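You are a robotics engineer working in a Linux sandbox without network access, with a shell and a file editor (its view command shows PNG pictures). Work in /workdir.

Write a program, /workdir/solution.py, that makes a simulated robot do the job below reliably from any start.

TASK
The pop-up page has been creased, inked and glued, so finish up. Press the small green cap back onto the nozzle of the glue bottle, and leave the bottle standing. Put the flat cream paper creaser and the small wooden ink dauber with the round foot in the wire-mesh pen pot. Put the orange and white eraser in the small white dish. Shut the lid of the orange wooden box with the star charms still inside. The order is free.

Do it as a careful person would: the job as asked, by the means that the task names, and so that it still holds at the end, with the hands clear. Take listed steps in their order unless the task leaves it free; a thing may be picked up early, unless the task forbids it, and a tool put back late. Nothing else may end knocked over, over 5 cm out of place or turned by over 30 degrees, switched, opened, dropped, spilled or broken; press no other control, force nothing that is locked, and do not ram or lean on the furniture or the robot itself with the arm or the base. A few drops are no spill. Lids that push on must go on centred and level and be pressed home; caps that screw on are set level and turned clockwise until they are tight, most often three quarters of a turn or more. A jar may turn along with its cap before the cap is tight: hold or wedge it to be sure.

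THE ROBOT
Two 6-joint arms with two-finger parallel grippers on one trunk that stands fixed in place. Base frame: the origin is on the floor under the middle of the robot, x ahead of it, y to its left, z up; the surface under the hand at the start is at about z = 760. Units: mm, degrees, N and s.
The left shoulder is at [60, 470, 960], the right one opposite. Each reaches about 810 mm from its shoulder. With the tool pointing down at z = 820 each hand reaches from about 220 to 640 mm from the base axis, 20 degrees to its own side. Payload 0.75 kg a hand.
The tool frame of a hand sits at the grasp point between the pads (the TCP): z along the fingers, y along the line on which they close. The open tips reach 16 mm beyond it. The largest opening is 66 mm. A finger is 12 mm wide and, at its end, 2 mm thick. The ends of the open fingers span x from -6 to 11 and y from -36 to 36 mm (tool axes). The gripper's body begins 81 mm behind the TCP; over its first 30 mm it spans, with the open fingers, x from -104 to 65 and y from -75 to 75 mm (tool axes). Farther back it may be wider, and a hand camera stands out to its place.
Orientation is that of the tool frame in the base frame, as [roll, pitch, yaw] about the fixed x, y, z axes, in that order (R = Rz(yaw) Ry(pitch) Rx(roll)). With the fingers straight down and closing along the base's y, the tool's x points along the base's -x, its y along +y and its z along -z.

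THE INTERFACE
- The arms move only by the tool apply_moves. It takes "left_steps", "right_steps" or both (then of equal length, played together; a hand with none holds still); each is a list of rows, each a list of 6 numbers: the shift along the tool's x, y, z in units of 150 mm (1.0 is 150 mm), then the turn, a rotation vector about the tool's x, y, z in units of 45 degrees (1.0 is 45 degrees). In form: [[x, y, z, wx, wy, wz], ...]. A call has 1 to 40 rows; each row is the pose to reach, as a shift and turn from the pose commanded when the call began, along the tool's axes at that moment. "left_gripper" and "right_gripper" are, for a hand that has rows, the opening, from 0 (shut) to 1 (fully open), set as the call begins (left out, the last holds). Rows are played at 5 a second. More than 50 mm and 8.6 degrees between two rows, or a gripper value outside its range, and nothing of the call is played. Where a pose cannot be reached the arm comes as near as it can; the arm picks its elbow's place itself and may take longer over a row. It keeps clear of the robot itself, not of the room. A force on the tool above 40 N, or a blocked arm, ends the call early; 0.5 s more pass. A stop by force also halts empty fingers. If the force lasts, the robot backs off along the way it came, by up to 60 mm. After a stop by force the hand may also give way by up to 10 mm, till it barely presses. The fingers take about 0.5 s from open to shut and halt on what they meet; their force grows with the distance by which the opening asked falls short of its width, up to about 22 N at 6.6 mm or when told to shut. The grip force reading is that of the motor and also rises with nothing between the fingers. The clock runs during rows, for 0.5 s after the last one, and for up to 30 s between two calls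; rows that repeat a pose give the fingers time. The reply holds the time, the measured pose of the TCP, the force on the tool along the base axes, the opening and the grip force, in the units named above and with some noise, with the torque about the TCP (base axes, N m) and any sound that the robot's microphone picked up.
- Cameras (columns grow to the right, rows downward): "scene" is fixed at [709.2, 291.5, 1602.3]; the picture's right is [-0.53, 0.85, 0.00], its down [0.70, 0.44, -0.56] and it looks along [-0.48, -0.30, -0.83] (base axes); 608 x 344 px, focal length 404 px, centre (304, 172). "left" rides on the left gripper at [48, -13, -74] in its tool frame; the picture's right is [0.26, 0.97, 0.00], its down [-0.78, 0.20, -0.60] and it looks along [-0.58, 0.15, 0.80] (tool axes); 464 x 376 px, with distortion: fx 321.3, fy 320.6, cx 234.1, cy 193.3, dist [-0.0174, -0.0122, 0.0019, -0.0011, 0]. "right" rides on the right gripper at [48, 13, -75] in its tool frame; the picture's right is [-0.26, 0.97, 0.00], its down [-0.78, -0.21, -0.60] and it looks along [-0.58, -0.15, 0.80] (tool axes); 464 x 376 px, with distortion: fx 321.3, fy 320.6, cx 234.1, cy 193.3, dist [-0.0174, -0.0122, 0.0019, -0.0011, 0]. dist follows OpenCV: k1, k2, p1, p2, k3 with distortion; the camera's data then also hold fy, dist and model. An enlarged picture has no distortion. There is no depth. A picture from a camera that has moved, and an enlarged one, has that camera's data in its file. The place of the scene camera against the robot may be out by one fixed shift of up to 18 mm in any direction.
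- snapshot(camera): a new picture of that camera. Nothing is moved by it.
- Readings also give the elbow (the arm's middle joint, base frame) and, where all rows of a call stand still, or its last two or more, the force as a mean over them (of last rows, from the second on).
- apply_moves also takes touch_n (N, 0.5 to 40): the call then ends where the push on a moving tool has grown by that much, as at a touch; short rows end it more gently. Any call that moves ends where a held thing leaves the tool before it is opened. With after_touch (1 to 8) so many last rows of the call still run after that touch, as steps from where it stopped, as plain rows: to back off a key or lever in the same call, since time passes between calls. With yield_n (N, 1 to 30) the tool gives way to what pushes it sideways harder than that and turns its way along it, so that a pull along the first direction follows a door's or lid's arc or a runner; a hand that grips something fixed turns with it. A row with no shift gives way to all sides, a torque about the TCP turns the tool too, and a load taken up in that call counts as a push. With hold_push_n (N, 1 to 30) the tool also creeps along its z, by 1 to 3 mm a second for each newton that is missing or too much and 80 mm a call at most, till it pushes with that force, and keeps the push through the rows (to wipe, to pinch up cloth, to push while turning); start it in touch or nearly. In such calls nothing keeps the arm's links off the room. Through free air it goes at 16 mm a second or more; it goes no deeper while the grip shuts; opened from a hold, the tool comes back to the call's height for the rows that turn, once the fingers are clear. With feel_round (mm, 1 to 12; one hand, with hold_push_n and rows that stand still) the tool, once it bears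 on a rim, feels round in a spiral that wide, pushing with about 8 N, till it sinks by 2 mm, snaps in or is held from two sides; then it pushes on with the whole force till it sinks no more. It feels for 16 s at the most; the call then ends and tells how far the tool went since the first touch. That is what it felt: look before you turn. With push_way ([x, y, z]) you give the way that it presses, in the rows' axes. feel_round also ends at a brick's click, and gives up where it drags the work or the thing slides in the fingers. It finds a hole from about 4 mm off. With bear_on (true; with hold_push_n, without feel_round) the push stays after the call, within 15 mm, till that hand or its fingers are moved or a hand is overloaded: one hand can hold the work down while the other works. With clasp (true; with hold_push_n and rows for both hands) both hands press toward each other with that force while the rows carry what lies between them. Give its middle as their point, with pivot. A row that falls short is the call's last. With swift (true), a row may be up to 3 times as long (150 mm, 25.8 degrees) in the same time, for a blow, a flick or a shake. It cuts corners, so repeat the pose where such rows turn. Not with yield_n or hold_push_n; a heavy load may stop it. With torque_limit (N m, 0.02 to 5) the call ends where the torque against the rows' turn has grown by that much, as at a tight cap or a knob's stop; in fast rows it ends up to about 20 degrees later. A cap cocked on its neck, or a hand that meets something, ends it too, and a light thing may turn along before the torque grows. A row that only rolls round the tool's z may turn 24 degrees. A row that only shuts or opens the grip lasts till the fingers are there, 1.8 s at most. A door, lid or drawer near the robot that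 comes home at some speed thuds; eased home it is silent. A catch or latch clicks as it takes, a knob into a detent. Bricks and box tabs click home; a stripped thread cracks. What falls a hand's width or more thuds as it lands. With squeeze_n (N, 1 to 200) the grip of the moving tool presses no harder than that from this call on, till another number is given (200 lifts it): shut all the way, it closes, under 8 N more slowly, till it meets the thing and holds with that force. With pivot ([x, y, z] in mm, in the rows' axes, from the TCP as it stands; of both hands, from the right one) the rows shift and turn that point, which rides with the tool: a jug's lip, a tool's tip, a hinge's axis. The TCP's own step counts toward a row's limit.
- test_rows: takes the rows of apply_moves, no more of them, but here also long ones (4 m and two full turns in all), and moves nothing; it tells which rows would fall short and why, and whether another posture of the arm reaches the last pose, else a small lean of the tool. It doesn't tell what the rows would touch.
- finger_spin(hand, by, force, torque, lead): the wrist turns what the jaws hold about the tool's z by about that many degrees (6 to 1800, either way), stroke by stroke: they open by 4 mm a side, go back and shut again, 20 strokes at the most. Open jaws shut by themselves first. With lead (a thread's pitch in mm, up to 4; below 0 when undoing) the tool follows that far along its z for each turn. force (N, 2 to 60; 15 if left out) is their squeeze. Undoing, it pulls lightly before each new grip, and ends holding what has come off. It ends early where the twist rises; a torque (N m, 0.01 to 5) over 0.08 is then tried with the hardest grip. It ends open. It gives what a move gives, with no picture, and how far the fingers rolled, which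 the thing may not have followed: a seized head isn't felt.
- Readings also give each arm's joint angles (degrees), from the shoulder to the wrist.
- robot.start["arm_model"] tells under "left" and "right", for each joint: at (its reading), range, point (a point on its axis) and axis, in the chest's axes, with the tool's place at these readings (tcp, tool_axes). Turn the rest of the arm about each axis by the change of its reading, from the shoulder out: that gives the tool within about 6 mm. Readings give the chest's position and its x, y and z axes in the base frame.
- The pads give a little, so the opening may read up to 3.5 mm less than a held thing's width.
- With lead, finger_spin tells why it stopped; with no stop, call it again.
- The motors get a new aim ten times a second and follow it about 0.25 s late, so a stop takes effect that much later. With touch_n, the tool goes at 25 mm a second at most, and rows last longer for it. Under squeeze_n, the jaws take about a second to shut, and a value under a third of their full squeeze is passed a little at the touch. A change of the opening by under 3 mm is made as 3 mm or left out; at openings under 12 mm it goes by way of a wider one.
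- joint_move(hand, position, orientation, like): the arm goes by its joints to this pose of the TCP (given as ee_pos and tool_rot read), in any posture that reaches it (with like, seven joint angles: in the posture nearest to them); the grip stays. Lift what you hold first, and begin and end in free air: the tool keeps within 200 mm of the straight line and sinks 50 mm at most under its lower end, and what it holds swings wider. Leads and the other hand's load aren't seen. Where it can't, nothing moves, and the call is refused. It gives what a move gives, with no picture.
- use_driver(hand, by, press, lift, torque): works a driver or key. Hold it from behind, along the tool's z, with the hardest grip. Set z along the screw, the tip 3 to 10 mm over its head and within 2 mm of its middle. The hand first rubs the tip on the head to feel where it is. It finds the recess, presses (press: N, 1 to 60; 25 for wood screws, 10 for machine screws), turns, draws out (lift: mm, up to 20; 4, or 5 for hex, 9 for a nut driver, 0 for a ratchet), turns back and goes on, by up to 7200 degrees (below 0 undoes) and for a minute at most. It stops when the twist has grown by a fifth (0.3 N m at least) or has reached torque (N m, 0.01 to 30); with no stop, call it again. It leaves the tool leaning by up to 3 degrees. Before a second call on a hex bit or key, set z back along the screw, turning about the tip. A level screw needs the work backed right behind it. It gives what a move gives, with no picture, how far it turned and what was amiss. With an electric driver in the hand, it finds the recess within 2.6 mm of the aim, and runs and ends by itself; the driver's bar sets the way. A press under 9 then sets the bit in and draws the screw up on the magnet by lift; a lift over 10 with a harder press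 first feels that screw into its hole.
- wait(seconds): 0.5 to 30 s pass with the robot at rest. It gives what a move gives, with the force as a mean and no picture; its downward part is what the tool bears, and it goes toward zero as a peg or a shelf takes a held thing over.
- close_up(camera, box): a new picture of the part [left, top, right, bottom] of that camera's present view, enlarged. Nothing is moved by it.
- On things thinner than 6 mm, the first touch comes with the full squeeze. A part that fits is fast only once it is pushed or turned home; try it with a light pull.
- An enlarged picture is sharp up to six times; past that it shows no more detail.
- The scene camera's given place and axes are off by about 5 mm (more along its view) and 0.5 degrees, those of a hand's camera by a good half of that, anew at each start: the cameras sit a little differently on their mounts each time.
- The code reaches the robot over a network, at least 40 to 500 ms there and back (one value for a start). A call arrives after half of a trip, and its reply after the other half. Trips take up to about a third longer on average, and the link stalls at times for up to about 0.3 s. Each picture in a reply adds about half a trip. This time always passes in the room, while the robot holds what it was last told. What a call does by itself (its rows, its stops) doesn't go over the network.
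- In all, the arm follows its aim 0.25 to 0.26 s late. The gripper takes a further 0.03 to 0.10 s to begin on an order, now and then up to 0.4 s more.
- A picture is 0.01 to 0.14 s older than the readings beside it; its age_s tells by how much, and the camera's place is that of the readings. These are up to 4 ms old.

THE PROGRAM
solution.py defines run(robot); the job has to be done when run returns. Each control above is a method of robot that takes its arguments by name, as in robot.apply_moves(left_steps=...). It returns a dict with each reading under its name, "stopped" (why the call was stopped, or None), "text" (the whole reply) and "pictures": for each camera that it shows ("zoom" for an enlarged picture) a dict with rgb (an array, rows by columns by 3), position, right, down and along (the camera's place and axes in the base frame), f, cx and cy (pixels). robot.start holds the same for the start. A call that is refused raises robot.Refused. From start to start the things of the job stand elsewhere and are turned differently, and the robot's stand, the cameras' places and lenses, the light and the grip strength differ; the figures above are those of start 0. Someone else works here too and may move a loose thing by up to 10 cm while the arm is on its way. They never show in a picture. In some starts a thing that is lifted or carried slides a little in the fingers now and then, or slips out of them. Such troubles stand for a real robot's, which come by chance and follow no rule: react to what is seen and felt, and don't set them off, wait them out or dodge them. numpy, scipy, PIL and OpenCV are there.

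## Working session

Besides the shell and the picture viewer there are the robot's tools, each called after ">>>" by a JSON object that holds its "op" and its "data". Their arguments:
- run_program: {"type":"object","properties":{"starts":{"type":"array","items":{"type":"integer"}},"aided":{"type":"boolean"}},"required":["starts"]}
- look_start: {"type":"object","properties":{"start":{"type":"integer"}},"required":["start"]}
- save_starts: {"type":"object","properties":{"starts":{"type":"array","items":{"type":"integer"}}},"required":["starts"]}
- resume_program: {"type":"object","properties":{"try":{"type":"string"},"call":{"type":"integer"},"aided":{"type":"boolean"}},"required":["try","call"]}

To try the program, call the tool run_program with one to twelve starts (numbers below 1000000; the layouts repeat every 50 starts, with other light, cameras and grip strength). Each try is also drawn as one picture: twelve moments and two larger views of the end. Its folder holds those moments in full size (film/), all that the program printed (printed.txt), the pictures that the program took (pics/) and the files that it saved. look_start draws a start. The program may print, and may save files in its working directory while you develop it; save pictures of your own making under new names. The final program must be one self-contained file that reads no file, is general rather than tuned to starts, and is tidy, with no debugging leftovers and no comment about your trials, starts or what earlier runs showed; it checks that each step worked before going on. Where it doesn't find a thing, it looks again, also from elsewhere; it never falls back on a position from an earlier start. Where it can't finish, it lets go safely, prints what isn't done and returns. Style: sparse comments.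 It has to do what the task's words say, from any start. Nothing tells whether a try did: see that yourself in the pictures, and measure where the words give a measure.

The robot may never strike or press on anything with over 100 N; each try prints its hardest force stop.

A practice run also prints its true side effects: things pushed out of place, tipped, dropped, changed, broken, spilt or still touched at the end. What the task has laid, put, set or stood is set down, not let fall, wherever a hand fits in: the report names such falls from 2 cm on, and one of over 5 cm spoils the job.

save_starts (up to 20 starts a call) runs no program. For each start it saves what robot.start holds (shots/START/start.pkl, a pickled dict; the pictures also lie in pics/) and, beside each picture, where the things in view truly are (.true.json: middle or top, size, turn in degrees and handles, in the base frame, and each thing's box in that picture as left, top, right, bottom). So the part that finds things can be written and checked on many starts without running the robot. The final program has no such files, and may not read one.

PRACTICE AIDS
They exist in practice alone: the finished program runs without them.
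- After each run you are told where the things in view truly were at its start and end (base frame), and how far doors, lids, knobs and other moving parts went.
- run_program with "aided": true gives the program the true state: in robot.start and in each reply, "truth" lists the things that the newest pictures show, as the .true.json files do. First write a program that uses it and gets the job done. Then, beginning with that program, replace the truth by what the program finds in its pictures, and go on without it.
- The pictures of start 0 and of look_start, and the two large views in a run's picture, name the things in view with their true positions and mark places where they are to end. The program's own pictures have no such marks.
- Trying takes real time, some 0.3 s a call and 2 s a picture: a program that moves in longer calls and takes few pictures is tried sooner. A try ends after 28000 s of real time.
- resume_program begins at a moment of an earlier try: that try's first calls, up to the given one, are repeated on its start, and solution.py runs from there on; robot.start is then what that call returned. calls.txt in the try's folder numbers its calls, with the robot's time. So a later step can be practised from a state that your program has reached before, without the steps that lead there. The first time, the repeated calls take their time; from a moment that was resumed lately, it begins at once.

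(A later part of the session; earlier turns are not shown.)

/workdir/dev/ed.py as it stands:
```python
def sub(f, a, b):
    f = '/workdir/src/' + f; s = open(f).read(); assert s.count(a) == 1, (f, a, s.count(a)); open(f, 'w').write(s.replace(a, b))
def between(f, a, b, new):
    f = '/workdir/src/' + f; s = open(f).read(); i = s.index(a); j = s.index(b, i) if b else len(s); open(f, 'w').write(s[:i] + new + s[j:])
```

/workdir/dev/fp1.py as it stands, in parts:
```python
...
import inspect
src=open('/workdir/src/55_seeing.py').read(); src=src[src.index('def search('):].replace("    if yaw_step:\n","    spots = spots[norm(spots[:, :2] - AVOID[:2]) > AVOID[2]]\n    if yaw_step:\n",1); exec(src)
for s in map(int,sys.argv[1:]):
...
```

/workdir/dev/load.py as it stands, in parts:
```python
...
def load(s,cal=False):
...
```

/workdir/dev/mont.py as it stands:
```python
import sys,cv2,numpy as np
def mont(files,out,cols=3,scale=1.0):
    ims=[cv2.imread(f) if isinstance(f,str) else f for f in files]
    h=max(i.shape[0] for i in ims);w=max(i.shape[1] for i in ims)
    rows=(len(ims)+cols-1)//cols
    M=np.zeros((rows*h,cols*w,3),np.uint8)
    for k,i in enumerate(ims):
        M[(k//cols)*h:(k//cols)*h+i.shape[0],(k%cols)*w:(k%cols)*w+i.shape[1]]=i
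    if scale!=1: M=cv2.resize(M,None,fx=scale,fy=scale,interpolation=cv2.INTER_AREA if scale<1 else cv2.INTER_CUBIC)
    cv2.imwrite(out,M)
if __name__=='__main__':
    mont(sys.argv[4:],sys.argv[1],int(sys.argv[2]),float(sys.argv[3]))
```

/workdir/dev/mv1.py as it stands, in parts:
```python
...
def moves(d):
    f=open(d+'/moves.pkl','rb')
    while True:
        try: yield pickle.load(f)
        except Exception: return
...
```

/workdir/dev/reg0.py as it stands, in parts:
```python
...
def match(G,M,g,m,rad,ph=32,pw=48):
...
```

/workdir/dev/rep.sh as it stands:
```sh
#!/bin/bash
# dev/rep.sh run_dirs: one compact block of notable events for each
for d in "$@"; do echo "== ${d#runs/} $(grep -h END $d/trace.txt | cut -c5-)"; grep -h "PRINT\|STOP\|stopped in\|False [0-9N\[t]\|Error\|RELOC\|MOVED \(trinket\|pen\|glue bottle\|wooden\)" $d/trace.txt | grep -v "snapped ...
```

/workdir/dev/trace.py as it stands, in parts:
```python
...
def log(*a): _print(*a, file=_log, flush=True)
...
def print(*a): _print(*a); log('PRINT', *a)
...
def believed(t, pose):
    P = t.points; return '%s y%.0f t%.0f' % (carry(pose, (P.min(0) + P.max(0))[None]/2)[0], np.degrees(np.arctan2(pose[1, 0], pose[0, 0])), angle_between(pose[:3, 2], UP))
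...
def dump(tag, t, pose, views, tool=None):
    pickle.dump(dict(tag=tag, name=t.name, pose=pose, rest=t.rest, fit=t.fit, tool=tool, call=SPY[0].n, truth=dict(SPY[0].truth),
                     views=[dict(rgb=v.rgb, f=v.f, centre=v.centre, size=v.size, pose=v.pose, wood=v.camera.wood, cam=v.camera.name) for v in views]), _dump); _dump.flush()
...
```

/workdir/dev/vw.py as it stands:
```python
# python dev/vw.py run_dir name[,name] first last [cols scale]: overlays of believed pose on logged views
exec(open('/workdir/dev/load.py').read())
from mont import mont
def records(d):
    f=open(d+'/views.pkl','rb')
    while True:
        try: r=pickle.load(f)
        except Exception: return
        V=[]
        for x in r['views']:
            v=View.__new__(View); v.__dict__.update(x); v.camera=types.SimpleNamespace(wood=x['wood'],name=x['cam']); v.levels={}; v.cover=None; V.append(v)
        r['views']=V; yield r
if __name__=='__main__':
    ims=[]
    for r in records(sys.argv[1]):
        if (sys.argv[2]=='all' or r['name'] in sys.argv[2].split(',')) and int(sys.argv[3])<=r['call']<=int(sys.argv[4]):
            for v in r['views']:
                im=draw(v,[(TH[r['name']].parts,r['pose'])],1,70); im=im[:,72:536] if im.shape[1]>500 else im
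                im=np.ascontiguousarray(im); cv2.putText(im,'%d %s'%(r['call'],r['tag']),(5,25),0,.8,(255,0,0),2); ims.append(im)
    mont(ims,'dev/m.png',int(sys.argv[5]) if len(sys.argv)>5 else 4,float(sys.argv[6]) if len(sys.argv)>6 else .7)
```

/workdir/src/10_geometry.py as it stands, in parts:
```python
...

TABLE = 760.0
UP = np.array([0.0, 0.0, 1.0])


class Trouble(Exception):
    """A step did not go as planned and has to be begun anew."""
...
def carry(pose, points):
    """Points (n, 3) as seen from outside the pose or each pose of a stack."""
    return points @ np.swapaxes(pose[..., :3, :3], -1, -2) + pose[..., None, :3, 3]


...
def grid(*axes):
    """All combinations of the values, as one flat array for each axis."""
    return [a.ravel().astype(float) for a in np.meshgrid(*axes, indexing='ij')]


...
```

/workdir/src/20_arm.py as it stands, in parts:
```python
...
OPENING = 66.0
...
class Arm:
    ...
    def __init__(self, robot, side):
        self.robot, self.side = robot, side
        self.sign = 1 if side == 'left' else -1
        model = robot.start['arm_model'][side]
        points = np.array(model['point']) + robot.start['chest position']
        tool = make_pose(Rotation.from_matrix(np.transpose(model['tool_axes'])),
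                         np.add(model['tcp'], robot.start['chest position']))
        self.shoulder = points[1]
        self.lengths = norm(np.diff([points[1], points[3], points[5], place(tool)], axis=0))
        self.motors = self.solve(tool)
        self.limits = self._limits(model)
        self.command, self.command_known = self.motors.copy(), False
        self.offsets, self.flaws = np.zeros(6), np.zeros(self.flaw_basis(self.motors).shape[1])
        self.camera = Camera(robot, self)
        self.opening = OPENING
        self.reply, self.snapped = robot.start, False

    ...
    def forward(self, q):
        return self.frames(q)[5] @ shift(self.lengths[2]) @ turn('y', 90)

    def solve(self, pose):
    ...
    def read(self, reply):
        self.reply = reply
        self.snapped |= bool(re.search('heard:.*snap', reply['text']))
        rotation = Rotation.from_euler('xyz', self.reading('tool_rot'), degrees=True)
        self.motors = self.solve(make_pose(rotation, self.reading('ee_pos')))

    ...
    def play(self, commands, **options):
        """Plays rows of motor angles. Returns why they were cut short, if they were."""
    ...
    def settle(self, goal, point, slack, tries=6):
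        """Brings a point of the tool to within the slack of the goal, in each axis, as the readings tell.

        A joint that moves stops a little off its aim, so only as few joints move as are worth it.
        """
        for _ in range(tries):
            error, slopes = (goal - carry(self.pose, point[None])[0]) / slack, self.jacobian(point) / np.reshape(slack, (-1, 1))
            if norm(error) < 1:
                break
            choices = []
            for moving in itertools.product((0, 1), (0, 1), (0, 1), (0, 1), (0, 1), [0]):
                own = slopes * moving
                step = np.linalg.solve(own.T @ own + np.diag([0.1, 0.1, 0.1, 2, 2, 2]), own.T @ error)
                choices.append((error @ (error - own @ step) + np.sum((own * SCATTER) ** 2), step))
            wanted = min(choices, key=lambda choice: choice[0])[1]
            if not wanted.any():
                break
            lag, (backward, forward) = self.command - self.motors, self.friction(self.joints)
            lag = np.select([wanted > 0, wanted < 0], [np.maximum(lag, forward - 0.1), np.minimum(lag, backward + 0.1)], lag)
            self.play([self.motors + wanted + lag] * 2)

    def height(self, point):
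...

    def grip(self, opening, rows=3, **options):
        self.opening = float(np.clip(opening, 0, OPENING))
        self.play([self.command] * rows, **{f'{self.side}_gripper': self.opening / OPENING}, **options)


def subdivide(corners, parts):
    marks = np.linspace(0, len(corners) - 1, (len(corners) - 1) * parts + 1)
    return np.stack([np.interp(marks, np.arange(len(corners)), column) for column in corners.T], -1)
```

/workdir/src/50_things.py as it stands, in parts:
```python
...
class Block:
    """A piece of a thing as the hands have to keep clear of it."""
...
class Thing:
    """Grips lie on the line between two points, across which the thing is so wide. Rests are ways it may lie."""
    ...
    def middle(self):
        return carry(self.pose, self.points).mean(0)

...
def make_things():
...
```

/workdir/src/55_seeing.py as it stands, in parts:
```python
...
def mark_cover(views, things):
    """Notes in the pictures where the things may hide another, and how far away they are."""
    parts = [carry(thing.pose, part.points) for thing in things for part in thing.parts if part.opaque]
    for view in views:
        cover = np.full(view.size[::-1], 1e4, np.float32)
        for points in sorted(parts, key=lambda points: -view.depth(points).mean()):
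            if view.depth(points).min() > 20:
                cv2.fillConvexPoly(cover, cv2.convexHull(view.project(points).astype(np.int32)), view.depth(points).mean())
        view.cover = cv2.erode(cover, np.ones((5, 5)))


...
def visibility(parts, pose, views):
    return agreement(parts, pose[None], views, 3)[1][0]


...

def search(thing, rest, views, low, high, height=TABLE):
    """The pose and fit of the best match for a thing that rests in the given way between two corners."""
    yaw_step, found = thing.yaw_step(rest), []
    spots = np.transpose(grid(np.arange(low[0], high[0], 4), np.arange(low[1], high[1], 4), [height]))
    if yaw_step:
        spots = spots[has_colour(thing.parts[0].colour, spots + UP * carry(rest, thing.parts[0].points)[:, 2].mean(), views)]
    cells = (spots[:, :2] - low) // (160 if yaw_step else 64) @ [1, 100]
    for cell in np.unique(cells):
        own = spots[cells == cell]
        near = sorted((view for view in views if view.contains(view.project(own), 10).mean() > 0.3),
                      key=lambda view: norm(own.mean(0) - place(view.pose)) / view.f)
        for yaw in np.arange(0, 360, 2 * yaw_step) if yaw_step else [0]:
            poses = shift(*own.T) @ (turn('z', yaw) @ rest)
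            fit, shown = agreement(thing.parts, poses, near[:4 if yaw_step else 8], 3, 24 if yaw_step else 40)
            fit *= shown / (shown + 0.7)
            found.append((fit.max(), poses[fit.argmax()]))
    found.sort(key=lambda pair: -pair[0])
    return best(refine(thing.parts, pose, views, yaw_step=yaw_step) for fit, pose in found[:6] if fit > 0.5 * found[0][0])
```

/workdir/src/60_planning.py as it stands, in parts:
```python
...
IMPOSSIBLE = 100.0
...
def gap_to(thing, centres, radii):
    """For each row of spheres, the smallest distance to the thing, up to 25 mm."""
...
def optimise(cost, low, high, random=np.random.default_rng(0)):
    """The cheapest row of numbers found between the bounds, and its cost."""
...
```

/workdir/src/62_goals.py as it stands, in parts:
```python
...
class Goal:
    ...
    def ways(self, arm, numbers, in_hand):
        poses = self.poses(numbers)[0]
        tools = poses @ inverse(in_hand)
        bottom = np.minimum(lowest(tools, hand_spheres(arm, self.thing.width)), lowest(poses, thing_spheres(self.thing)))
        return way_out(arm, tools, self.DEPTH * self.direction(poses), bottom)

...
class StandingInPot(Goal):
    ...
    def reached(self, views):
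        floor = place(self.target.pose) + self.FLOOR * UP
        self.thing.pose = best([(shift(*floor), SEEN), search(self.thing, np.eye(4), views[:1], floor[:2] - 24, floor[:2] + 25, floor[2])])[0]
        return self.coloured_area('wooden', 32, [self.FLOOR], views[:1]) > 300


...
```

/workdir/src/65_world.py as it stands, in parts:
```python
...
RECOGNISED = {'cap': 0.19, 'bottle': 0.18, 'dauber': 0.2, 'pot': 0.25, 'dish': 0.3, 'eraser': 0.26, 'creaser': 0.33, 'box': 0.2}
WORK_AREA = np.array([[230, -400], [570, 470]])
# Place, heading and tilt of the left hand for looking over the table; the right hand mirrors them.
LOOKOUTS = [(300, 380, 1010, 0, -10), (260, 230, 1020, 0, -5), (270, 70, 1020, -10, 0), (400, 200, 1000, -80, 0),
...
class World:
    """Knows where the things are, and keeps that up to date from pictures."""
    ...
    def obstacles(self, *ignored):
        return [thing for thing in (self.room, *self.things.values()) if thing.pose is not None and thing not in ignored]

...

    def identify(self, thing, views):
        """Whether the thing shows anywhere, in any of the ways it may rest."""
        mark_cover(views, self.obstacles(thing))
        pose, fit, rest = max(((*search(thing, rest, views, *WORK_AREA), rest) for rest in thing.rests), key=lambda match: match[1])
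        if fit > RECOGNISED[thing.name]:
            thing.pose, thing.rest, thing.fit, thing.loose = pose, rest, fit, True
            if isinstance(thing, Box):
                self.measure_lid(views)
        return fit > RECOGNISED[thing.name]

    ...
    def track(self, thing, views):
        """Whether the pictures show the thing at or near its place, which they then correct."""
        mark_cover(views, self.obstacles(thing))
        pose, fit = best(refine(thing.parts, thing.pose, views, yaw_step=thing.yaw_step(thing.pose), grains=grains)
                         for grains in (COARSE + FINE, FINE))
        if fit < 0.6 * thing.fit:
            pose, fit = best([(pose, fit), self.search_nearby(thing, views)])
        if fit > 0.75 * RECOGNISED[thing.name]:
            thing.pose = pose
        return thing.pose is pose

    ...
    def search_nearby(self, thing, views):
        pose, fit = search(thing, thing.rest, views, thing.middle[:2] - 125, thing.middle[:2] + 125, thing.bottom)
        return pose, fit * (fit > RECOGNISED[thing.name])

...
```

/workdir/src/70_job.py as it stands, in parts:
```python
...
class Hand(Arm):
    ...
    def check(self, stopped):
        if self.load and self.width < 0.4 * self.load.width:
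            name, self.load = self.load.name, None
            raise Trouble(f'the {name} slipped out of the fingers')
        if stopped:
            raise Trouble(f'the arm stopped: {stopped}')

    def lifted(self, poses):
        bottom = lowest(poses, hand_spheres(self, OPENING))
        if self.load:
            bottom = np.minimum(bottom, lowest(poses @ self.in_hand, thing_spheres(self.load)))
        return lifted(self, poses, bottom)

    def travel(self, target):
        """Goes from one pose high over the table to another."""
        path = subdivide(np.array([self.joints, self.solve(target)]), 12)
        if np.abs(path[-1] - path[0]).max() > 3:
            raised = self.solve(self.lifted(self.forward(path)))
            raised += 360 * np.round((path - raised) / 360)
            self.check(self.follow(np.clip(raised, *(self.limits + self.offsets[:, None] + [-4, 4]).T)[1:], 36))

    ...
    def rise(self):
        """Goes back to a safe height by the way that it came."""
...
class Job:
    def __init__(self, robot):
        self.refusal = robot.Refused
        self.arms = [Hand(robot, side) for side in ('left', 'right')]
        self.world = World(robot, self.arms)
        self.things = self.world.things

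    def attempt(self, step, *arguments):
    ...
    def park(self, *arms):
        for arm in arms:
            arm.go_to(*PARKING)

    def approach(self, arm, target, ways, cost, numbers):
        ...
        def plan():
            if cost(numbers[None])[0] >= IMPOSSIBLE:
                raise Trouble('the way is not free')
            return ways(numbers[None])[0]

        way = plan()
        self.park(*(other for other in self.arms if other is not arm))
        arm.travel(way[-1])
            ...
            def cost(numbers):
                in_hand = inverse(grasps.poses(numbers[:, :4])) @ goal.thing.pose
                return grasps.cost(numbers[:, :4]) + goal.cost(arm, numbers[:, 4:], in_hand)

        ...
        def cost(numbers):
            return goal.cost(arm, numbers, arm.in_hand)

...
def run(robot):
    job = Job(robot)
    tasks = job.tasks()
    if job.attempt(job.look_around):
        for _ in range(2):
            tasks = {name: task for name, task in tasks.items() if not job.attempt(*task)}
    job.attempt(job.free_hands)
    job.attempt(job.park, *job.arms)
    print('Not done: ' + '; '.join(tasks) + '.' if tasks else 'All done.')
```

```bash
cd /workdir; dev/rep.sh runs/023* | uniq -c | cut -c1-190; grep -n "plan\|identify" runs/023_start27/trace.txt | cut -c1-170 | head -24
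```

```text
      1 == 023_start21 t582 calls 359 real 829 cpu 132 MB 406
      1    call 239 apply_moves stopped in row 1 (left hand): the force on the tool passed its limit at 58 N (the readings are from after the stop); the comma
      1 PRINT Trying again: the fingers missed the creaser.
      1 reached creaser False true [353.0, 241.0, 763.0] y-86.0 t0 @247 | true [379.0, 97.0, 809.0] y20.0 t0 @247
      1    call 289 apply_moves stopped in row 8 (left hand): the held thing left the tool; the commanded pose is now the measured one []
      1 #289 STOP t464 left tip [354.7 187.7 864.1] F [-1.3  1.4 -0.4] w 0.0
      1 PRINT Trying again: the creaser slipped out of the fingers.
      1 reached creaser False true [319.0, 219.0, 763.0] y-89.0 t180 @296 | true [379.0, 97.0, 809.0] y20.0 t0 @296
      1 == 023_start22 t439 calls 265 real 688 cpu 114 MB 414
      1 == 023_start23 t515 calls 286 real 776 cpu 117 MB 424
      1 PRINT Trying again: the hand came down beside its aim.
      1 == 023_start24 t601 calls 294 real 826 cpu 109 MB 417
      1 PRINT Trying again: the hand came down beside its aim.
      1 == 023_start25 t503 calls 266 real 739 cpu 108 MB 404
      1 == 023_start26 t444 calls 278 real 718 cpu 113 MB 414
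      1    MOVED pen pot [439.0, 66.0, 809.0] @188 [431.0, 9.0, 809.0] t0 @189
      1 PRINT Trying again: the way is not free.
      1 == 023_start27 t644 calls 243 real 931 cpu 230 MB 404
     16 PRINT Trying again: the way is not free.
      1 PRINT Not done: press the cap onto the bottle.
      1 == 023_start28 t483 calls 266 real 733 cpu 108 MB 398
6:identify bottle True [ 454.6 -134.7  845. ] y0 t0 0.42  true [455.0, -130.0, 845.0] y79.0 t0 @78
7:identify creaser True [418.4 128.8 763.5] y33 t0 0.76  true [416.0, 133.0, 763.0] y33.0 t0 @78
9:identify box True [ 442.6 -284.2  806.9] y-0 t0 0.49 110 true [430.0, -280.0, 774.0] y-90.0 t0 @78
10:identify dish True [300.1 -72.5 772.5] y0 t0 0.74  true [300.0, -69.0, 773.0] y-115.0 t0 @78
11:identify pot True [448.2   8.2 809. ] y0 t0 0.56  true [448.0, 13.0, 809.0] y162.0 t0 @78
12:identify dauber True [362.  232.5 792. ] y0 t0 0.38  true [360.0, 237.0, 795.0] y44.0 t0 @78
13:identify eraser True [ 266.6 -256.3  766. ] y-135 t0 0.47  true [268.0, -253.0, 766.0] y-134.0 t0 @78
14:identify cap True [450.  -84.9 770.1] y0 t0 0.40  true [450.0, -80.0, 771.0] y-90.0 t0 @77
25:plan eraser InDish 4.2 right [97.3  3.4 -0.1  1. ]
47:plan cap OnNozzle 10.4 right [ 0.2 43.   0.3  1. ]
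53:plan cap OnNozzle 156.2 right [116.5  21.6   0.7   0.3]
54:plan cap Aside 158.0 right [-101.9  -14.6    1.5    0.5]
57:plan cap OnNozzle 157.3 right [136.8  30.2   0.    0.7]
58:plan cap Aside 158.2 right [68.5 23.  -3.3  1. ]
61:plan cap OnNozzle 156.1 right [126.   21.4   0.2   1. ]
62:plan cap Aside 158.1 right [-103.   -12.7    1.7    0.3]
65:plan cap OnNozzle 156.1 right [136.9  21.4   0.1   1. ]
66:plan cap Aside 157.5 right [-102.5  -12.7    1.2    0.7]
69:plan cap OnNozzle 156.2 right [120.2  21.4   0.8   0.9]
70:plan cap Aside 157.8 right [-98.4 -12.7   1.9   0.3]
73:plan cap OnNozzle 156.3 right [109.3  21.7   1.    0.4]
74:plan cap Aside 157.9 right [-90.4 -13.2   1.9   0.9]
77:plan cap OnNozzle 157.3 right [128.7  30.    0.3   0.7]
78:plan cap Aside 156.9 right [126.7  21.6   0.3   1. ]
```

```bash
cd /workdir && sed -n 44,58p runs/023_start27/trace.txt | cut -c1-200; ls runs/023_start27/film | head -20; cat dev/vw2.py; cat dev/pic.py
```

```text
   track dish True [-0.2  0.4  0. ] fit 0.74/0.74 call 139 [299.9 -72.4 772.5] y0 t0 true [300.0, -69.0, 773.0] y-115.0 t0 @139
   area orange 784
reached eraser True true [300.0, -69.0, 771.0] y-76.0 t2 @139 | true [300.0, -69.0, 773.0] y-115.0 t0 @139
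plan cap OnNozzle 10.4 right [ 0.2 43.   0.3  1. ]
#140 grip 31 t319 right tip [ 235.  -469.6 1063.6] F [ 7.6 -0.5  6.4] w 30.9
   include 0 [0. 0. 0.]
   track cap True [  6.1 -53.4   0. ] fit 0.25/0.40 call 144 [ 456.1 -138.3  770.1] y0 t0 true [450.0, -80.0, 771.0] y-90.0 t0 @144
   track cap True [ 2.6 -0.8  0. ] fit 0.26/0.40 call 146 [ 458.8 -139.1  770.1] y0 t0 true [450.0, -80.0, 771.0] y-90.0 t0 @146
PRINT Trying again: the way is not free.
plan cap OnNozzle 156.2 right [116.5  21.6   0.7   0.3]
plan cap Aside 158.0 right [-101.9  -14.6    1.5    0.5]
#147 grip 31 t337 right tip [414.  -82.1 954.5] F [-2.2 -4.   1.1] w 30.9
PRINT Trying again: the way is not free.
plan cap OnNozzle 157.3 right [136.8  30.2   0.    0.7]
plan cap Aside 158.2 right [68.5 23.  -3.3  1. ]
00_0s.png
01_25s.png
02_50s.png
03_86s.png
04_120s.png
05_155s.png
06_214s.png
07_270s.png
08_346s.png
09_439s.png
10_519s.png
11_644s.png
# python dev/vw2.py name tag cols scale run_dirs...: overlays for one tag over several runs
exec(open('/workdir/dev/vw.py').read().split("if __name__")[0])
ims=[]
for d in sys.argv[5:]:
    for r in records(d):
        if r['name']==sys.argv[1] and r['tag']==sys.argv[2]:
            for v in r['views']:
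                im=draw(v,[(TH[r['name']].parts,r['pose'])],1,50); im=im[:,72:536] if im.shape[1]>500 else im
                im=np.ascontiguousarray(im); cv2.putText(im,'s%s %d'%(d.split('start')[1],r['call']),(5,25),0,.8,(255,0,0),2); ims.append(im)
mont(ims,'dev/m.png',int(sys.argv[3]),float(sys.argv[4]))
# python dev/pic.py cols scale run_dir call call ... [run_dir call ...]: montage of the pictures of those calls
import sys,glob; sys.path.insert(0,'/workdir/dev')
from mont import mont
F=[]
for a in sys.argv[3:]:
    if not a.isdigit():
        d=a; calls=[l.split() for l in open(d+'/calls.txt') if l[0].isdigit()]; C=[int(c[0]) for c in calls if c[-1]=='close_up']; P=sorted(glob.glob(d+'/pics/*_zoom.png'),key=lambda p:int(p.split('/')[-1].split('_')[0]))
    else: F.append(P[C.index(int(a))])
mont(F,'/workdir/dev/m.png',int(sys.argv[1]),float(sys.argv[2]))
```

```bash
cd /workdir && sed -n '/plan creaser/,$p' runs/023_start21/trace.txt | cut -c1-190 | head -60
```

```text
plan creaser LeaningInPot 11.2 left [139.3 -35.6  -0.    0. ]
#218 grip 40 t358 left tip [ 234.5  471.3 1064.1] F [9.3 0.5 5.2] w 40.0
   include 59 [0.1 0.1 0.1]
   track creaser True [-0.2  0.5  0. ] fit 0.61/0.67 call 222 [358.9 245.9 763.5] y-86 t0 true [359.0, 244.0, 763.0] y-86.0 t0 @222
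   include 30 [0.4 0.1 0.4]
   track creaser True [ 0.2 -0.5  0. ] fit 0.55/0.67 call 226 [359.  245.3 763.5] y-86 t0 true [359.0, 244.0, 763.0] y-86.0 t0 @226
   approach [139.3 -35.6  -0.    0. ] cost 2.0 q [-11. -56. 122. -72.  36. -40.] tilt 36
   MOVED bone folder [359.0, 244.0, 763.0] @238 [353.0, 241.0, 763.0] t0 @239
   call 239 apply_moves stopped in row 1 (left hand): the force on the tool passed its limit at 58 N (the readings are from after the stop); the commanded pose is now the measured one []
#239 grip 0 t381 left tip [353.6 285.3 764. ] F [ 3.2 -2.   1.9] w 37.0
#240 grip 40 t382 left tip [353.7 285.6 764. ] F [ 5.   0.7 -0.7] w 39.8
PRINT Trying again: the fingers missed the creaser.
#243 grip 66 t389 left tip [353.6 322.8 960.9] F [-1.4  0.  -1.7] w 65.9
   track pot True [-0.2  0.6  0. ] fit 0.61/0.59 call 247 [379.2  99.  809. ] y0 t0 true [379.0, 97.0, 809.0] y20.0 t0 @247
reached creaser False true [353.0, 241.0, 763.0] y-86.0 t0 @247 | true [379.0, 97.0, 809.0] y20.0 t0 @247
#252 grip 66 t397 left tip [ 235.9  470.  1063.4] F [10.  -1.3  4.7] w 65.9
#264 grip 66 t417 right tip [ 232.8 -470.  1064.5] F [ 0.9 -0.3  0. ] w 66.0
identify creaser True [353.  241.5 763.5] y-86 t0 0.64  true [353.0, 241.0, 763.0] y-86.0 t0 @275
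plan creaser LeaningInPot 8.8 left [-137.1   -1.3   -1.     0.9]
#276 grip 40 t447 left tip [ 232.9  469.9 1063.6] F [ 5.3 -2.2  4.3] w 39.8
   include 43 [-0.  -0.1 -0. ]
   track creaser True [0.  0.2 0. ] fit 0.49/0.64 call 280 [353.  241.7 763.5] y-86 t0 true [353.0, 241.0, 763.0] y-86.0 t0 @280
   include 12 [ 0.   0.1 -0.1]
   track creaser True [0.  0.1 0. ] fit 0.36/0.64 call 284 [353.  241.8 763.5] y-86 t0 true [353.0, 241.0, 763.0] y-86.0 t0 @284
   approach [-137.1   -1.3   -1.     0.9] cost 0.2 q [-45. -49.  94.   2.  45.  40.] tilt 2
#288 grip 0 t461 left tip [352.9 186.9 760. ] F [-0.7 -2.2 10.8] w 19.0
   call 289 apply_moves stopped in row 8 (left hand): the held thing left the tool; the commanded pose is now the measured one []
#289 STOP t464 left tip [354.7 187.7 864.1] F [-1.3  1.4 -0.4] w 0.0
PRINT Trying again: the creaser slipped out of the fingers.
#292 grip 66 t469 left tip [356.  186.1 961.3] F [-1.8  1.  -1.5] w 65.9
   track pot True [ 0.6 -0.9  0. ] fit 0.63/0.59 call 296 [379.8  98.2 809. ] y0 t0 true [379.0, 97.0, 809.0] y20.0 t0 @296
reached creaser False true [319.0, 219.0, 763.0] y-89.0 t180 @296 | true [379.0, 97.0, 809.0] y20.0 t0 @296
#301 grip 66 t480 left tip [ 235.3  469.6 1063.8] F [ 9.3 -0.8  4.4] w 65.9
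#313 grip 66 t499 right tip [ 234.4 -470.4 1063.6] F [0.8 0.1 0.1] w 66.0
identify creaser True [318.7 219.7 763.5] y-89 t0 0.73  true [319.0, 219.0, 763.0] y-89.0 t180 @324
plan creaser LeaningInPot 10.4 left [-94.3  -4.7  -2.2   0.7]
#325 grip 40 t530 left tip [ 232.9  470.3 1063.5] F [ 5.4 -2.6  4.6] w 39.8
   include 51 [-0. -0. -0.]
   track creaser True [0. 0. 0.] fit 0.65/0.73 call 329 [318.7 219.7 763.5] y-89 t0 true [319.0, 219.0, 763.0] y-89.0 t180 @329
   include 24 [-0.  0.  0.]
   track creaser True [0.2 0.2 0. ] fit 0.53/0.73 call 333 [318.9 219.9 763.5] y-89 t0 true [319.0, 219.0, 763.0] y-89.0 t180 @333
   approach [-94.3  -4.7  -2.2   0.7] cost 0.8 q [-50. -51.  99.   7.  45.  34.] tilt 5
#337 grip 0 t544 left tip [316.2 186.7 760.7] F [-4.6  0.6  9.5] w 19.0
#338 picked t548 left tip [317.9 184.5 954.6] F [  0.    1.1 -10. ] w 19.0
   include 0 [0. 0. 0.]
   track pot True [ 0.1 -0.3  0. ] fit 0.53/0.59 call 342 [379.9  97.9 809. ] y0 t0 true [379.0, 97.0, 809.0] y20.0 t0 @342
   include 0 [0. 0. 0.]
   track pot True [-0.1  0.3  0. ] fit 0.51/0.59 call 346 [379.8  98.1 809. ] y0 t0 true [379.0, 97.0, 809.0] y20.0 t0 @346
   slid [ 0. -0.  0. -0. -0.  0.] fit 0.44>0.44 call 348 [368.1  95.1 959.7] y8 t85 true [368.0, 93.0, 958.0] y-4.0 t95 @348
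   approach [ 12.1   4.8 -24.7  -5.2   0.2] cost 8.0 q [ -77.  -37.   87.   83.   83. -139.] tilt 80
   MOVED ink dauber [383.0, 95.0, 799.0] @351 [401.0, 100.0, 800.0] t6 @352
   MOVED bone folder [360.0, 94.0, 839.0] @351 [388.0, 91.0, 827.0] t125 @352
#352 grip 31 t566 left tip [365.9  96.7 872.8] F [-1.3  2.6 -0.8] w 31.0
#353 put t570 left tip [375.1  98.7 992.6] F [-1.1  0.1 -8.3] w 31.0
   at [360.4  95.6 840.1] y9 t85
#355 grip 66 t573 left tip [ 375.6   98.7 1063.1] F [ 2.2 -6.1 -5.8] w 65.9
   track pot True [-0.2  0.9  0. ] fit 0.53/0.59 call 359 [379.6  99.  809. ] y0 t0 true [380.0, 97.0, 809.0] y20.0 t0 @359
reached creaser True true [388.0, 91.0, 827.0] y-6.0 t125 @359 | true [380.0, 97.0, 809.0] y20.0 t0 @359
PRINT All done.
END t582 calls 359 real 829 cpu 132 MB 406
```

```bash
cd /workdir && export OMP_NUM_THREADS=1 && python3 dev/vw2.py cap track 2 0.9 runs/023_start27
```

```text
(no output)
```

View /workdir/dev/m.png

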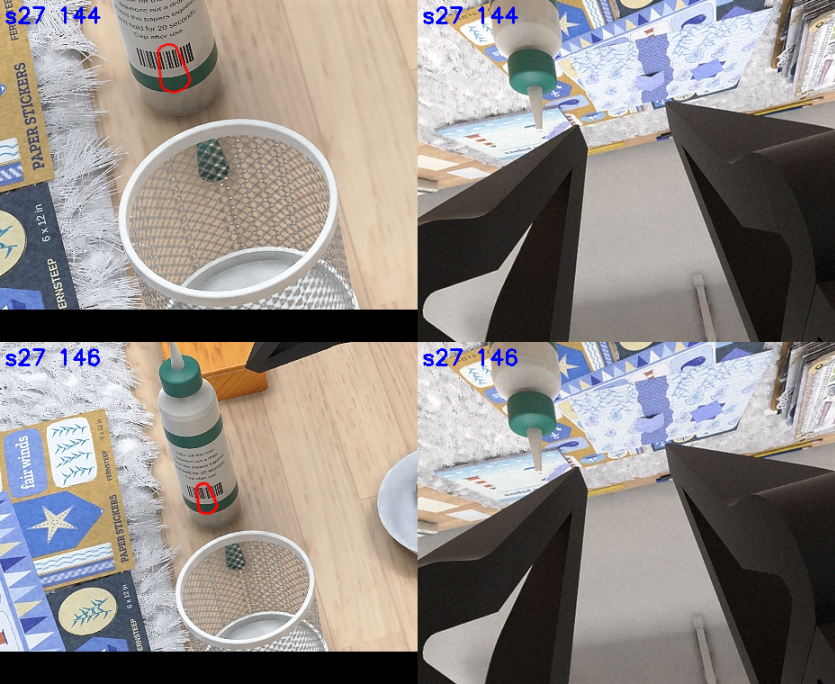

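```bash
cd /workdir && export OMP_NUM_THREADS=1 && cat dev/mv1.py | head -30; python3 - <<'E'
import pickle, numpy as np
np.set_printoptions(suppress=True, precision=2, linewidth=200)
f=open('runs/023_start21/moves.pkl','rb')
while True:
    try: m=pickle.load(f)
    except EOFError: break
    if 226<=m['call']<=241: print(m['call'],m['by'],len(m['rows']),'m1',m['m1'],'lag',m['c1']-m['m1'],'F',m['F'],None if m['wanted'] is None else m['wanted'], (m['stopped'] or '')[:20])
E
sed -n '228,243p' runs/023_start21/calls.txt
```

```text
exec(open('/workdir/dev/load.py').read())
def moves(d):
    f=open(d+'/moves.pkl','rb')
    while True:
        try: yield pickle.load(f)
        except Exception: return
np.set_printoptions(precision=2)
if __name__=='__main__':
    for m in moves(sys.argv[1]):
        if int(sys.argv[2])<=m['call']<=int(sys.argv[3]): print(m['call'],m['by'][:6],len(m['rows']),'want',m['wanted'][:5] if m['wanted'] is not None and m['by']=='settle' else '','got',(m['m1']-m['m0'])[:5],'lag',(m['c1']-m['m1'])[:5])
227 follow 1 m1 [ -4.7  -65.21 123.68 -58.73  42.15 -50.9 ] lag [-0.09 -0.06 -0.59 -0.29  0.16  0.27] F [-12.5   2.2   3.2] None 
228 follow 6 m1 [ -9.43 -57.55 122.61 -69.17  37.18 -42.61] lag [-0.36 -0.13 -0.5  -0.5  -0.47  0.02] F [-9.3  3.2  6.7] None 
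229 settle 2 m1 [ -9.8  -57.49 122.55 -69.49  37.   -42.57] lag [-0.17 -0.2  -0.44 -0.18 -0.29 -0.02] F [-6.4  2.5  5.5] [-0.18  0.    0.    0.    0.    0.  ] 
230 settle 2 m1 [ -9.84 -57.49 122.55 -69.43  36.76 -42.24] lag [-0.14 -0.2  -0.44  0.33 -0.05 -0.35] F [-4.8  1.3  4.6] [0.   0.   0.   0.34 0.   0.  ] 
231 settle 2 m1 [ -9.83 -57.48 122.54 -68.73  36.74 -42.39] lag [-0.14 -0.2  -0.43 -0.02 -0.03 -0.2 ] F [-7.7  1.8  4.4] [0.   0.   0.   0.35 0.   0.  ] 
232 follow 5 m1 [-10.51 -55.82 122.24 -71.72  36.15 -40.43] lag [-0.5   0.09 -0.59 -0.73 -0.41 -0.08] F [-10.4   6.1  10.5] None 
233 settle 2 m1 [-10.5  -55.8  122.2  -71.68  36.16 -40.47] lag [-0.86  0.07 -0.55 -0.77 -0.42 -0.04] F [-7.8 10.3 13.3] [-0.35  0.    0.    0.    0.    0.  ] 
234 settle 2 m1 [-10.57 -55.83 122.21 -71.7   36.01 -40.76] lag [-1.16  0.1  -0.57 -0.75 -0.27  0.24] F [-10.8  14.4  14.6] [-0.37  0.    0.    0.    0.    0.  ] 
235 settle 2 m1 [-10.58 -55.81 122.12 -71.5   36.09 -40.56] lag [-1.53  0.08 -0.47 -0.95 -0.35  0.05] F [-7.1 15.4 17.1] [-0.38  0.    0.    0.    0.    0.  ] 
236 settle 2 m1 [-10.63 -55.82 122.15 -71.68  36.01 -40.29] lag [-1.83  0.09 -0.51 -0.77 -0.27 -0.22] F [-7.8 21.3 18.3] [-0.36  0.    0.    0.    0.    0.  ] 
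237 settle 2 m1 [-10.78 -55.91 122.08 -71.14  35.97 -40.11] lag [-2.03  0.18 -0.43 -0.38 -0.24 -0.4 ] F [-7.6 19.4 16.4] [-0.34  0.    0.    0.11  0.    0.  ] 
238 settle 2 m1 [-10.85 -55.97 122.08 -71.13  35.83 -40.05] lag [-2.21  0.23 -0.44 -0.39 -0.1  -0.47] F [-3.2 23.4 17.8] [-0.26  0.    0.    0.    0.    0.  ] 
239 grip 5 m1 [-11.67 -56.04 122.12 -70.77  35.87 -40.29] lag [0. 0. 0. 0. 0. 0.] F [ 3.2 -2.   1.9] None stopped in row 1 (le
240 grip 3 m1 [-11.62 -56.06 122.16 -70.86  35.83 -40.41] lag [-0.05  0.02 -0.04  0.09  0.04  0.12] F [ 5.   0.7 -0.7] None 
241 follow 16 m1 [ -4.08 -87.56 113.43 -40.22  63.86 -80.6 ] lag [-0.4  -0.94 -0.71  0.04  0.04 -0.39] F [-1.2 -1.8 -9.7] None 
228 369.3 s apply_moves
229 370.3 s apply_moves
230 371.2 s apply_moves
231 372.2 s apply_moves
232 373.8 s apply_moves
233 374.8 s apply_moves
234 375.8 s apply_moves
235 376.7 s apply_moves
236 377.7 s apply_moves
237 378.7 s apply_moves
238 379.6 s apply_moves
239 380.6 s apply_moves
240 382.2 s apply_moves
241 386.0 s apply_moves
242 386.8 s joint_move
243 389.0 s apply_moves
```

```bash
cd /workdir && cp -r src dev/src_ctx6 && python3 - <<'E'
exec(open('dev/ed.py').read())
# settle: no wind-up against something that holds the fingers
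sub('20_arm.py', """            lag = np.select([wanted > 0, wanted < 0], [np.maximum(lag, forward - 0.1), np.minimum(lag, backward + 0.1)], lag)
            self.play([self.motors + wanted + lag] * 2)
""", """            lag = np.select([wanted > 0, wanted < 0], [np.maximum(lag, forward - 0.1), np.minimum(lag, backward + 0.1)], lag)
            self.play([self.motors + wanted + np.clip(lag, backward - 0.4, forward + 0.4)] * 2)
""")
sub('20_arm.py', """    def grip(self, opening, rows=3, **options):
        self.opening = float(np.clip(opening, 0, OPENING))
        self.play([self.command] * rows, **{f'{self.side}_gripper': self.opening / OPENING}, **options)
""", """    def grip(self, opening, rows=3):
        """A stop by force halts the fingers and relaxes the arm, so they are then told once more."""
        for _ in range(2):
            if not self.play([self.command] * rows, **{f'{self.side}_gripper': min(float(opening) / OPENING, 1.0)}):
                break
""")
sub('20_arm.py', "        self.opening = OPENING\n", "")
# cover
sub('55_seeing.py', """    parts = [carry(thing.pose, part.points) for thing in things for part in thing.parts if part.opaque]
""", """    parts = [carry(thing.pose, points) for thing in things if thing.parts
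             for points in [part.points for part in thing.parts if part.opaque] or [thing.points]]
""")
between('55_seeing.py', 'def search(', '    if yaw_step:\n        spots', '''def spots_between(low, high, height):
    return np.transpose(grid(np.arange(low[0], high[0], 4), np.arange(low[1], high[1], 4), [height]))


def search(thing, rest, views, spots):
    """The pose and fit of the best match for a thing that rests in the given way on one of the spots."""
    yaw_step, found = thing.yaw_step(rest), []
''')
sub('55_seeing.py', "    cells = (spots[:, :2] - low) // (160 if yaw_step else 64) @ [1, 100]\n",
    "    cells = (spots - np.r_[WORK_AREA[0], TABLE]) // (160 if yaw_step else 64) @ [1, 100, 10000]\n")
sub('62_goals.py', "search(self.thing, np.eye(4), views[:1], floor[:2] - 24, floor[:2] + 25, floor[2])])[0]",
    "search(self.thing, np.eye(4), views[:1], spots_between(floor - 24, floor + 25, floor[2]))])[0]")
sub('65_world.py', "WORK_AREA = np.array([[230, -400], [570, 470]])\n", "")
sub('10_geometry.py', "TABLE = 760.0\n", "TABLE = 760.0\nWORK_AREA = np.array([[230, -400], [570, 470]])\n")
sub('65_world.py', """        pose, fit, rest = max(((*search(thing, rest, views, *WORK_AREA), rest) for rest in thing.rests), key=lambda match: match[1])
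""", """        spots = self.free_spots(thing, *WORK_AREA)
        pose, fit, rest = max(((*search(thing, rest, views, spots), rest) for rest in thing.rests), key=lambda match: match[1])
""")
sub('65_world.py', """    def identify(self, thing, views):""", '''    def free_spots(self, thing, low, high, height=TABLE):
        spots = spots_between(low, high, height)
        for other in self.obstacles(thing, self.room):
            spots = spots[gap_to(other, spots[:, None] + 6 * UP, 0) > 0]
        return spots

    def identify(self, thing, views):''')
sub('65_world.py', "        if fit < 0.6 * thing.fit:\n", "        if fit < 0.6 * thing.fit and visibility(thing.parts, thing.pose, views) > 0.75:\n")
sub('65_world.py', "search(thing, thing.rest, views, thing.middle[:2] - 125, thing.middle[:2] + 125, thing.bottom)",
    "search(thing, thing.rest, views, self.free_spots(thing, thing.middle - 125, thing.middle + 125, thing.bottom))")
sub('70_job.py', """            if cost(numbers[None])[0] >= IMPOSSIBLE:
                raise Trouble('the way is not free')
""", """            if cost(numbers[None])[0] >= IMPOSSIBLE:
                if target and not arm.load and self.blocked is target:
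                    target.pose = None
                self.blocked = target
                raise Trouble('the way is not free')
""")
sub('70_job.py', "        self.things = self.world.things\n", "        self.things, self.blocked = self.world.things, None\n")
E
grep -n "\.opening" src/*.py dev/trace.py | head
cat > dev/drop.py <<'E'

# dev only: lets each thing fall once on its way, to try the recovery
_rng = np.random.default_rng(); _dropped = set(); _put = Job.put
def put(self, arm, goal):
    t = arm.load
    if t.name not in _dropped and goal.target is not None and t.name in DROP:
        _dropped.add(t.name)
        numbers, _ = optimise(lambda u: goal.cost(arm, u, arm.in_hand), goal.LOW, goal.HIGH)
        end = arm.solve(goal.ways(arm, numbers[None], arm.in_hand)[0][-1]); share = _rng.choice([0, _rng.random(), _rng.random()])
        self.park(*(o for o in self.arms if o is not arm))
        arm.travel(arm.lifted(arm.forward(arm.joints + share * (end - arm.joints))))
        log('DROP', t.name, 'share %.2f' % share, believed(t, arm.pose @ arm.in_hand))
        arm.grip(arm.width + 12); arm.grip(0); arm.check(None)
    return _put(self, arm, goal)
Job.put = put
DROP = ('cap', 'eraser', 'dauber', 'creaser')
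_ident = World.identify
def ident(self, t, views):
    r = _ident(self, t, views)
    if t.name in _dropped and (t.name, 'seen') not in _dropped:
        _dropped.add((t.name, 'seen'))
        pickle.dump(dict(name=t.name, truth=dict(SPY[0].truth), call=SPY[0].n, bare=self.bare, poses={n: (x.pose, x.fit) for n, x in self.things.items()}, lid=self.things['box'].angle,
            views=[dict(rgb=v.rgb, f=v.f, centre=v.centre, size=v.size, pose=v.pose, wood=v.camera.wood, cam=v.camera.name) for v in views]), open('lost_%s.pkl' % t.name, 'wb'))
    return r
World.identify = ident
def attempt(self, step, *arguments):
    for _ in range(4):
        try:
            for arm in self.arms: arm.rise()
            step(*arguments); return True
        except (Trouble, self.refusal) as trouble:
            log('PRINT', trouble)
            if 'nowhere' in str(trouble): break
    return True
Job.attempt = attempt
E
dev/build.sh dev/trace.py dev/drop.py; cat dev/det2.py | head -30; cat dev/load.py
```

```text
src/20_arm.py:25:        self.opening = OPENING
src/20_arm.py:215:        self.opening = float(np.clip(opening, 0, OPENING))
src/20_arm.py:216:        self.play([self.command] * rows, **{f'{self.side}_gripper': self.opening / OPENING}, **options)
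src/60_planning.py:135:        self.opening = thing.width + 20
src/60_planning.py:150:        return way_out(self.arm, poses, -55 * poses[..., :3, 2], lowest(poses, hand_spheres(self.arm, self.opening)))
src/60_planning.py:155:        return (risk(self.arm, ways, self.opening, self.world.obstacles(self.thing), load)
src/70_job.py:169:        arm.grip(grasps.opening)
src/70_job.py:177:            arm.grip(grasps.opening)
exec(open('/workdir/dev/load.py').read())
TH['box'].set_lid(110)
for s in map(int,sys.argv[2:]):
    L,arms,scene,hand,low,tips=load(s,True); T=truth(s); V=scene[1:]+hand; G=pickle.load(open('dev/gauge_%d.pkl'%s,'rb')); o=[]; t0=time.time()
    for n in (TN if sys.argv[1]=='all' else sys.argv[1].split(',')):
        p0=G@true_pose(n,T)
        p,f=search(TH[n],TH[n].rests[0],V,(230,-340),(560,420))
        d=as_vector(inverse(p0)@p)
        o.append('%s %s %.2f'%(n[:3],' '.join('%4.1f'%x for x in (d[[0,1,5]] if n in YS else (place(p)-place(p0))[:2])),f))
    print(s,'|'.join(o),'%.0fs'%(time.time()-t0),flush=True)
from scipy.optimize import least_squares
import sys,pickle,glob,time,os,types
sys.path.insert(0,'/workdir/dev')
exec(''.join(open(f).read() for f in sorted(glob.glob('/workdir/src/*.py'))))
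np.set_printoptions(suppress=True, precision=1, linewidth=190)
LOGS={int(p.split('start')[1].split('/')[0]):p for p in sorted(glob.glob('/workdir/runs/009_*/log.pkl')+glob.glob('/workdir/runs/01[12]_*/log.pkl'))}
def mkview(d,cam):
    v=View.__new__(View); v.__dict__.update(d); v.pose=v.given_pose; v.camera=cam; v.levels={}; v.cover=None
    if cam.arm: v.motors=cam.arm.solve(v.given_pose@inverse(cam.given_mount))
    return v
def load(s,cal=False):
    L=pickle.load(open(LOGS[s],'rb')); robot=types.SimpleNamespace(start=L['start'])
    arms=[Arm(robot,k) for k in('left','right')]; A=dict(left=arms[0].camera,right=arms[1].camera,low=arms[1].camera); sc=Camera(robot)
    scene=[mkview(d,sc) for d in L['scene']]
    hand=[mkview(d,A[k]) for k,d in L['hand'] if k!='low']; low=[mkview(d,A[k]) for k,d in L['hand'] if k=='low']
    tips=[(mkview(d,A[k]),float(w)) for k,w,d in L['tips']]
    tips=[(v,w,find_finger_corners(v,w)) for v,w in tips]
    if cal:
        C=Calibration(arms,scene,tips); C._apply(pickle.load(open('/workdir/dev/cal_%d.pkl'%s,'rb'))[0])
        for v in scene+hand+low: v.pose=v.camera.true_pose(v)
        f='/workdir/dev/wood_%d.pkl'%s
        if not os.path.exists(f): pickle.dump([wood_tint([v for v in scene[1:]+hand if v.camera is c]) for c in (sc,A['left'],A['right'])],open(f,'wb'))
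        sc.wood,A['left'].wood,A['right'].wood=pickle.load(open(f,'rb'))
    return L,arms,scene,hand,low,tips
TN={'eraser':'eraser','dish':'trinket dish','bottle':'glue bottle','cap':'glue cap','dauber':'ink dauber','pot':'pen pot','creaser':'bone folder','box':'wooden trinket box'}
def true_pose(name,T):
    t=T[TN[name]]; return shift(*t['centre'][:2],760)@turn('z',t['yaw']+(90 if name=='box' else 0))
def draw(v,items,k=2,count=400):
    im=cv2.resize(np.ascontiguousarray(v.rgb[...,::-1]),None,fx=k,fy=k,interpolation=cv2.INTER_CUBIC)
    for parts,pose in items:
        if ((place(pose)-place(v.pose))@v.pose[:3,2])<30: continue
        P,N,C=outline(parts,pose,v,count)
        for u in (v.project(carry(pose,P))+0.5)*k-0.5:
            if np.abs(u).max()<5000: cv2.circle(im,tuple(int(x) for x in (u*4).round()),4,(0,0,255),-1,cv2.LINE_AA,2)
    return im

from summ import truth
YS=dict(eraser=8,creaser=4,box=6)

TH={t.name:t for t in make_things()}; PARTS={n:t.parts for n,t in TH.items()}  File "<stdin>", line 11
    """, """    def grip(self, opening, rows=3):
         ^^^^^^^^^^^^^^^^^^^^^^^^^^^^^^^^^^^^^^^
SyntaxError: invalid syntax. Perhaps you forgot a comma?
```

```bash
cd /workdir && python3 - <<'E'
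exec(open('dev/ed.py').read())
sub('20_arm.py', "self.play([self.motors + wanted + lag] * 2)", "self.play([self.motors + wanted + np.clip(lag, backward - 0.4, forward + 0.4)] * 2)")
between('20_arm.py', "    def grip(self, opening", "\n\ndef subdivide", '''    def grip(self, opening, rows=3):
        """A stop by force halts the fingers and relaxes the arm, so they are then told once more."""
        for _ in range(2):
            if not self.play([self.command] * rows, **{f'{self.side}_gripper': min(float(opening) / OPENING, 1.0)}):
                break
''')
sub('20_arm.py', "        self.opening = OPENING\n", "")
sub('55_seeing.py', """    parts = [carry(thing.pose, part.points) for thing in things for part in thing.parts if part.opaque]
""", """    parts = [carry(thing.pose, points) for thing in things if thing.parts
             for points in [part.points for part in thing.parts if part.opaque] or [thing.points]]
""")
between('55_seeing.py', 'def search(', '    if yaw_step:\n        spots', '''def spots_between(low, high, height):
    return np.transpose(grid(np.arange(low[0], high[0], 4), np.arange(low[1], high[1], 4), [height]))


def search(thing, rest, views, spots):
    """The pose and fit of the best match for a thing that rests in the given way on one of the spots."""
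    yaw_step, found = thing.yaw_step(rest), []
''')
sub('55_seeing.py', "    cells = (spots[:, :2] - low) // (160 if yaw_step else 64) @ [1, 100]\n",
    "    cells = (spots - np.r_[WORK_AREA[0], TABLE]) // (160 if yaw_step else 64) @ [1, 100, 10000]\n")
sub('62_goals.py', "search(self.thing, np.eye(4), views[:1], floor[:2] - 24, floor[:2] + 25, floor[2])])[0]",
    "search(self.thing, np.eye(4), views[:1], spots_between(floor - 24, floor + 25, floor[2]))])[0]")
sub('65_world.py', "WORK_AREA = np.array([[230, -400], [570, 470]])\n", "")
sub('10_geometry.py', "TABLE = 760.0\n", "TABLE = 760.0\nWORK_AREA = np.array([[230, -400], [570, 470]])\n")
sub('65_world.py', """        pose, fit, rest = max(((*search(thing, rest, views, *WORK_AREA), rest) for rest in thing.rests), key=lambda match: match[1])
""", """        spots = self.free_spots(thing, *WORK_AREA)
        pose, fit, rest = max(((*search(thing, rest, views, spots), rest) for rest in thing.rests), key=lambda match: match[1])
""")
sub('65_world.py', """    def identify(self, thing, views):""", '''    def free_spots(self, thing, low, high, height=TABLE):
        spots = spots_between(low, high, height)
        for other in self.obstacles(thing, self.room):
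            spots = spots[gap_to(other, spots[:, None] + 6 * UP, 0) > 0]
        return spots

    def identify(self, thing, views):''')
sub('65_world.py', "        if fit < 0.6 * thing.fit:\n", "        if fit < 0.6 * thing.fit and visibility(thing.parts, thing.pose, views) > 0.75:\n")
sub('65_world.py', "search(thing, thing.rest, views, thing.middle[:2] - 125, thing.middle[:2] + 125, thing.bottom)",
    "search(thing, thing.rest, views, self.free_spots(thing, thing.middle - 125, thing.middle + 125, thing.bottom))")
sub('70_job.py', """            if cost(numbers[None])[0] >= IMPOSSIBLE:
                raise Trouble('the way is not free')
""", """            if cost(numbers[None])[0] >= IMPOSSIBLE:
                if target and not arm.load and self.blocked is target:
                    target.pose = None
                self.blocked = target
                raise Trouble('the way is not free')
""")
sub('70_job.py', "        self.things = self.world.things\n", "        self.things, self.blocked = self.world.things, None\n")
E
dev/build.sh dev/trace.py dev/drop.py; export OMP_NUM_THREADS=1; cat > dev/t1.py <<'E'
exec(open('/workdir/dev/load.py').read())
L,arms,scene,hand,low,tips=load(4,True); V=scene[1:]+hand
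W=World.__new__(World); W.things={t.name:t for t in sorted(make_things(),key=lambda t:-t.size)}; W.room=Thing('room',[],[Block([-200,-700,600],[200,700,832])]); W.room.pose=np.eye(4)
for t in W.things.values():
    t0=time.time(); print(t.name,W.identify(t,V),t.middle,'%.2f'%t.fit,'%.1fs'%(time.time()-t0))
print(W.track(W.things['cap'],V[:8]), W.search_nearby(W.things['cap'],V)[1])
E
python3 dev/t1.py
```

```text
bottle True [ 469.6 -125.3  844.7] 0.34 2.2s
creaser True [313.  235.5 763.8] 0.75 6.2s
box True [ 454.8 -230.   789.3] 0.43 3.5s
dish True [330.8  25.8 776. ] 0.65 1.3s
pot True [440.6 183.7 803.2] 0.52 1.5s
dauber True [419.1 311.9 786.9] 0.34 7.4s
eraser True [ 299.4 -125.1  766. ] 0.43 4.8s
cap True [457.6 -30.3 770.2] 0.47 3.0s
True 0.4744968362754683
```

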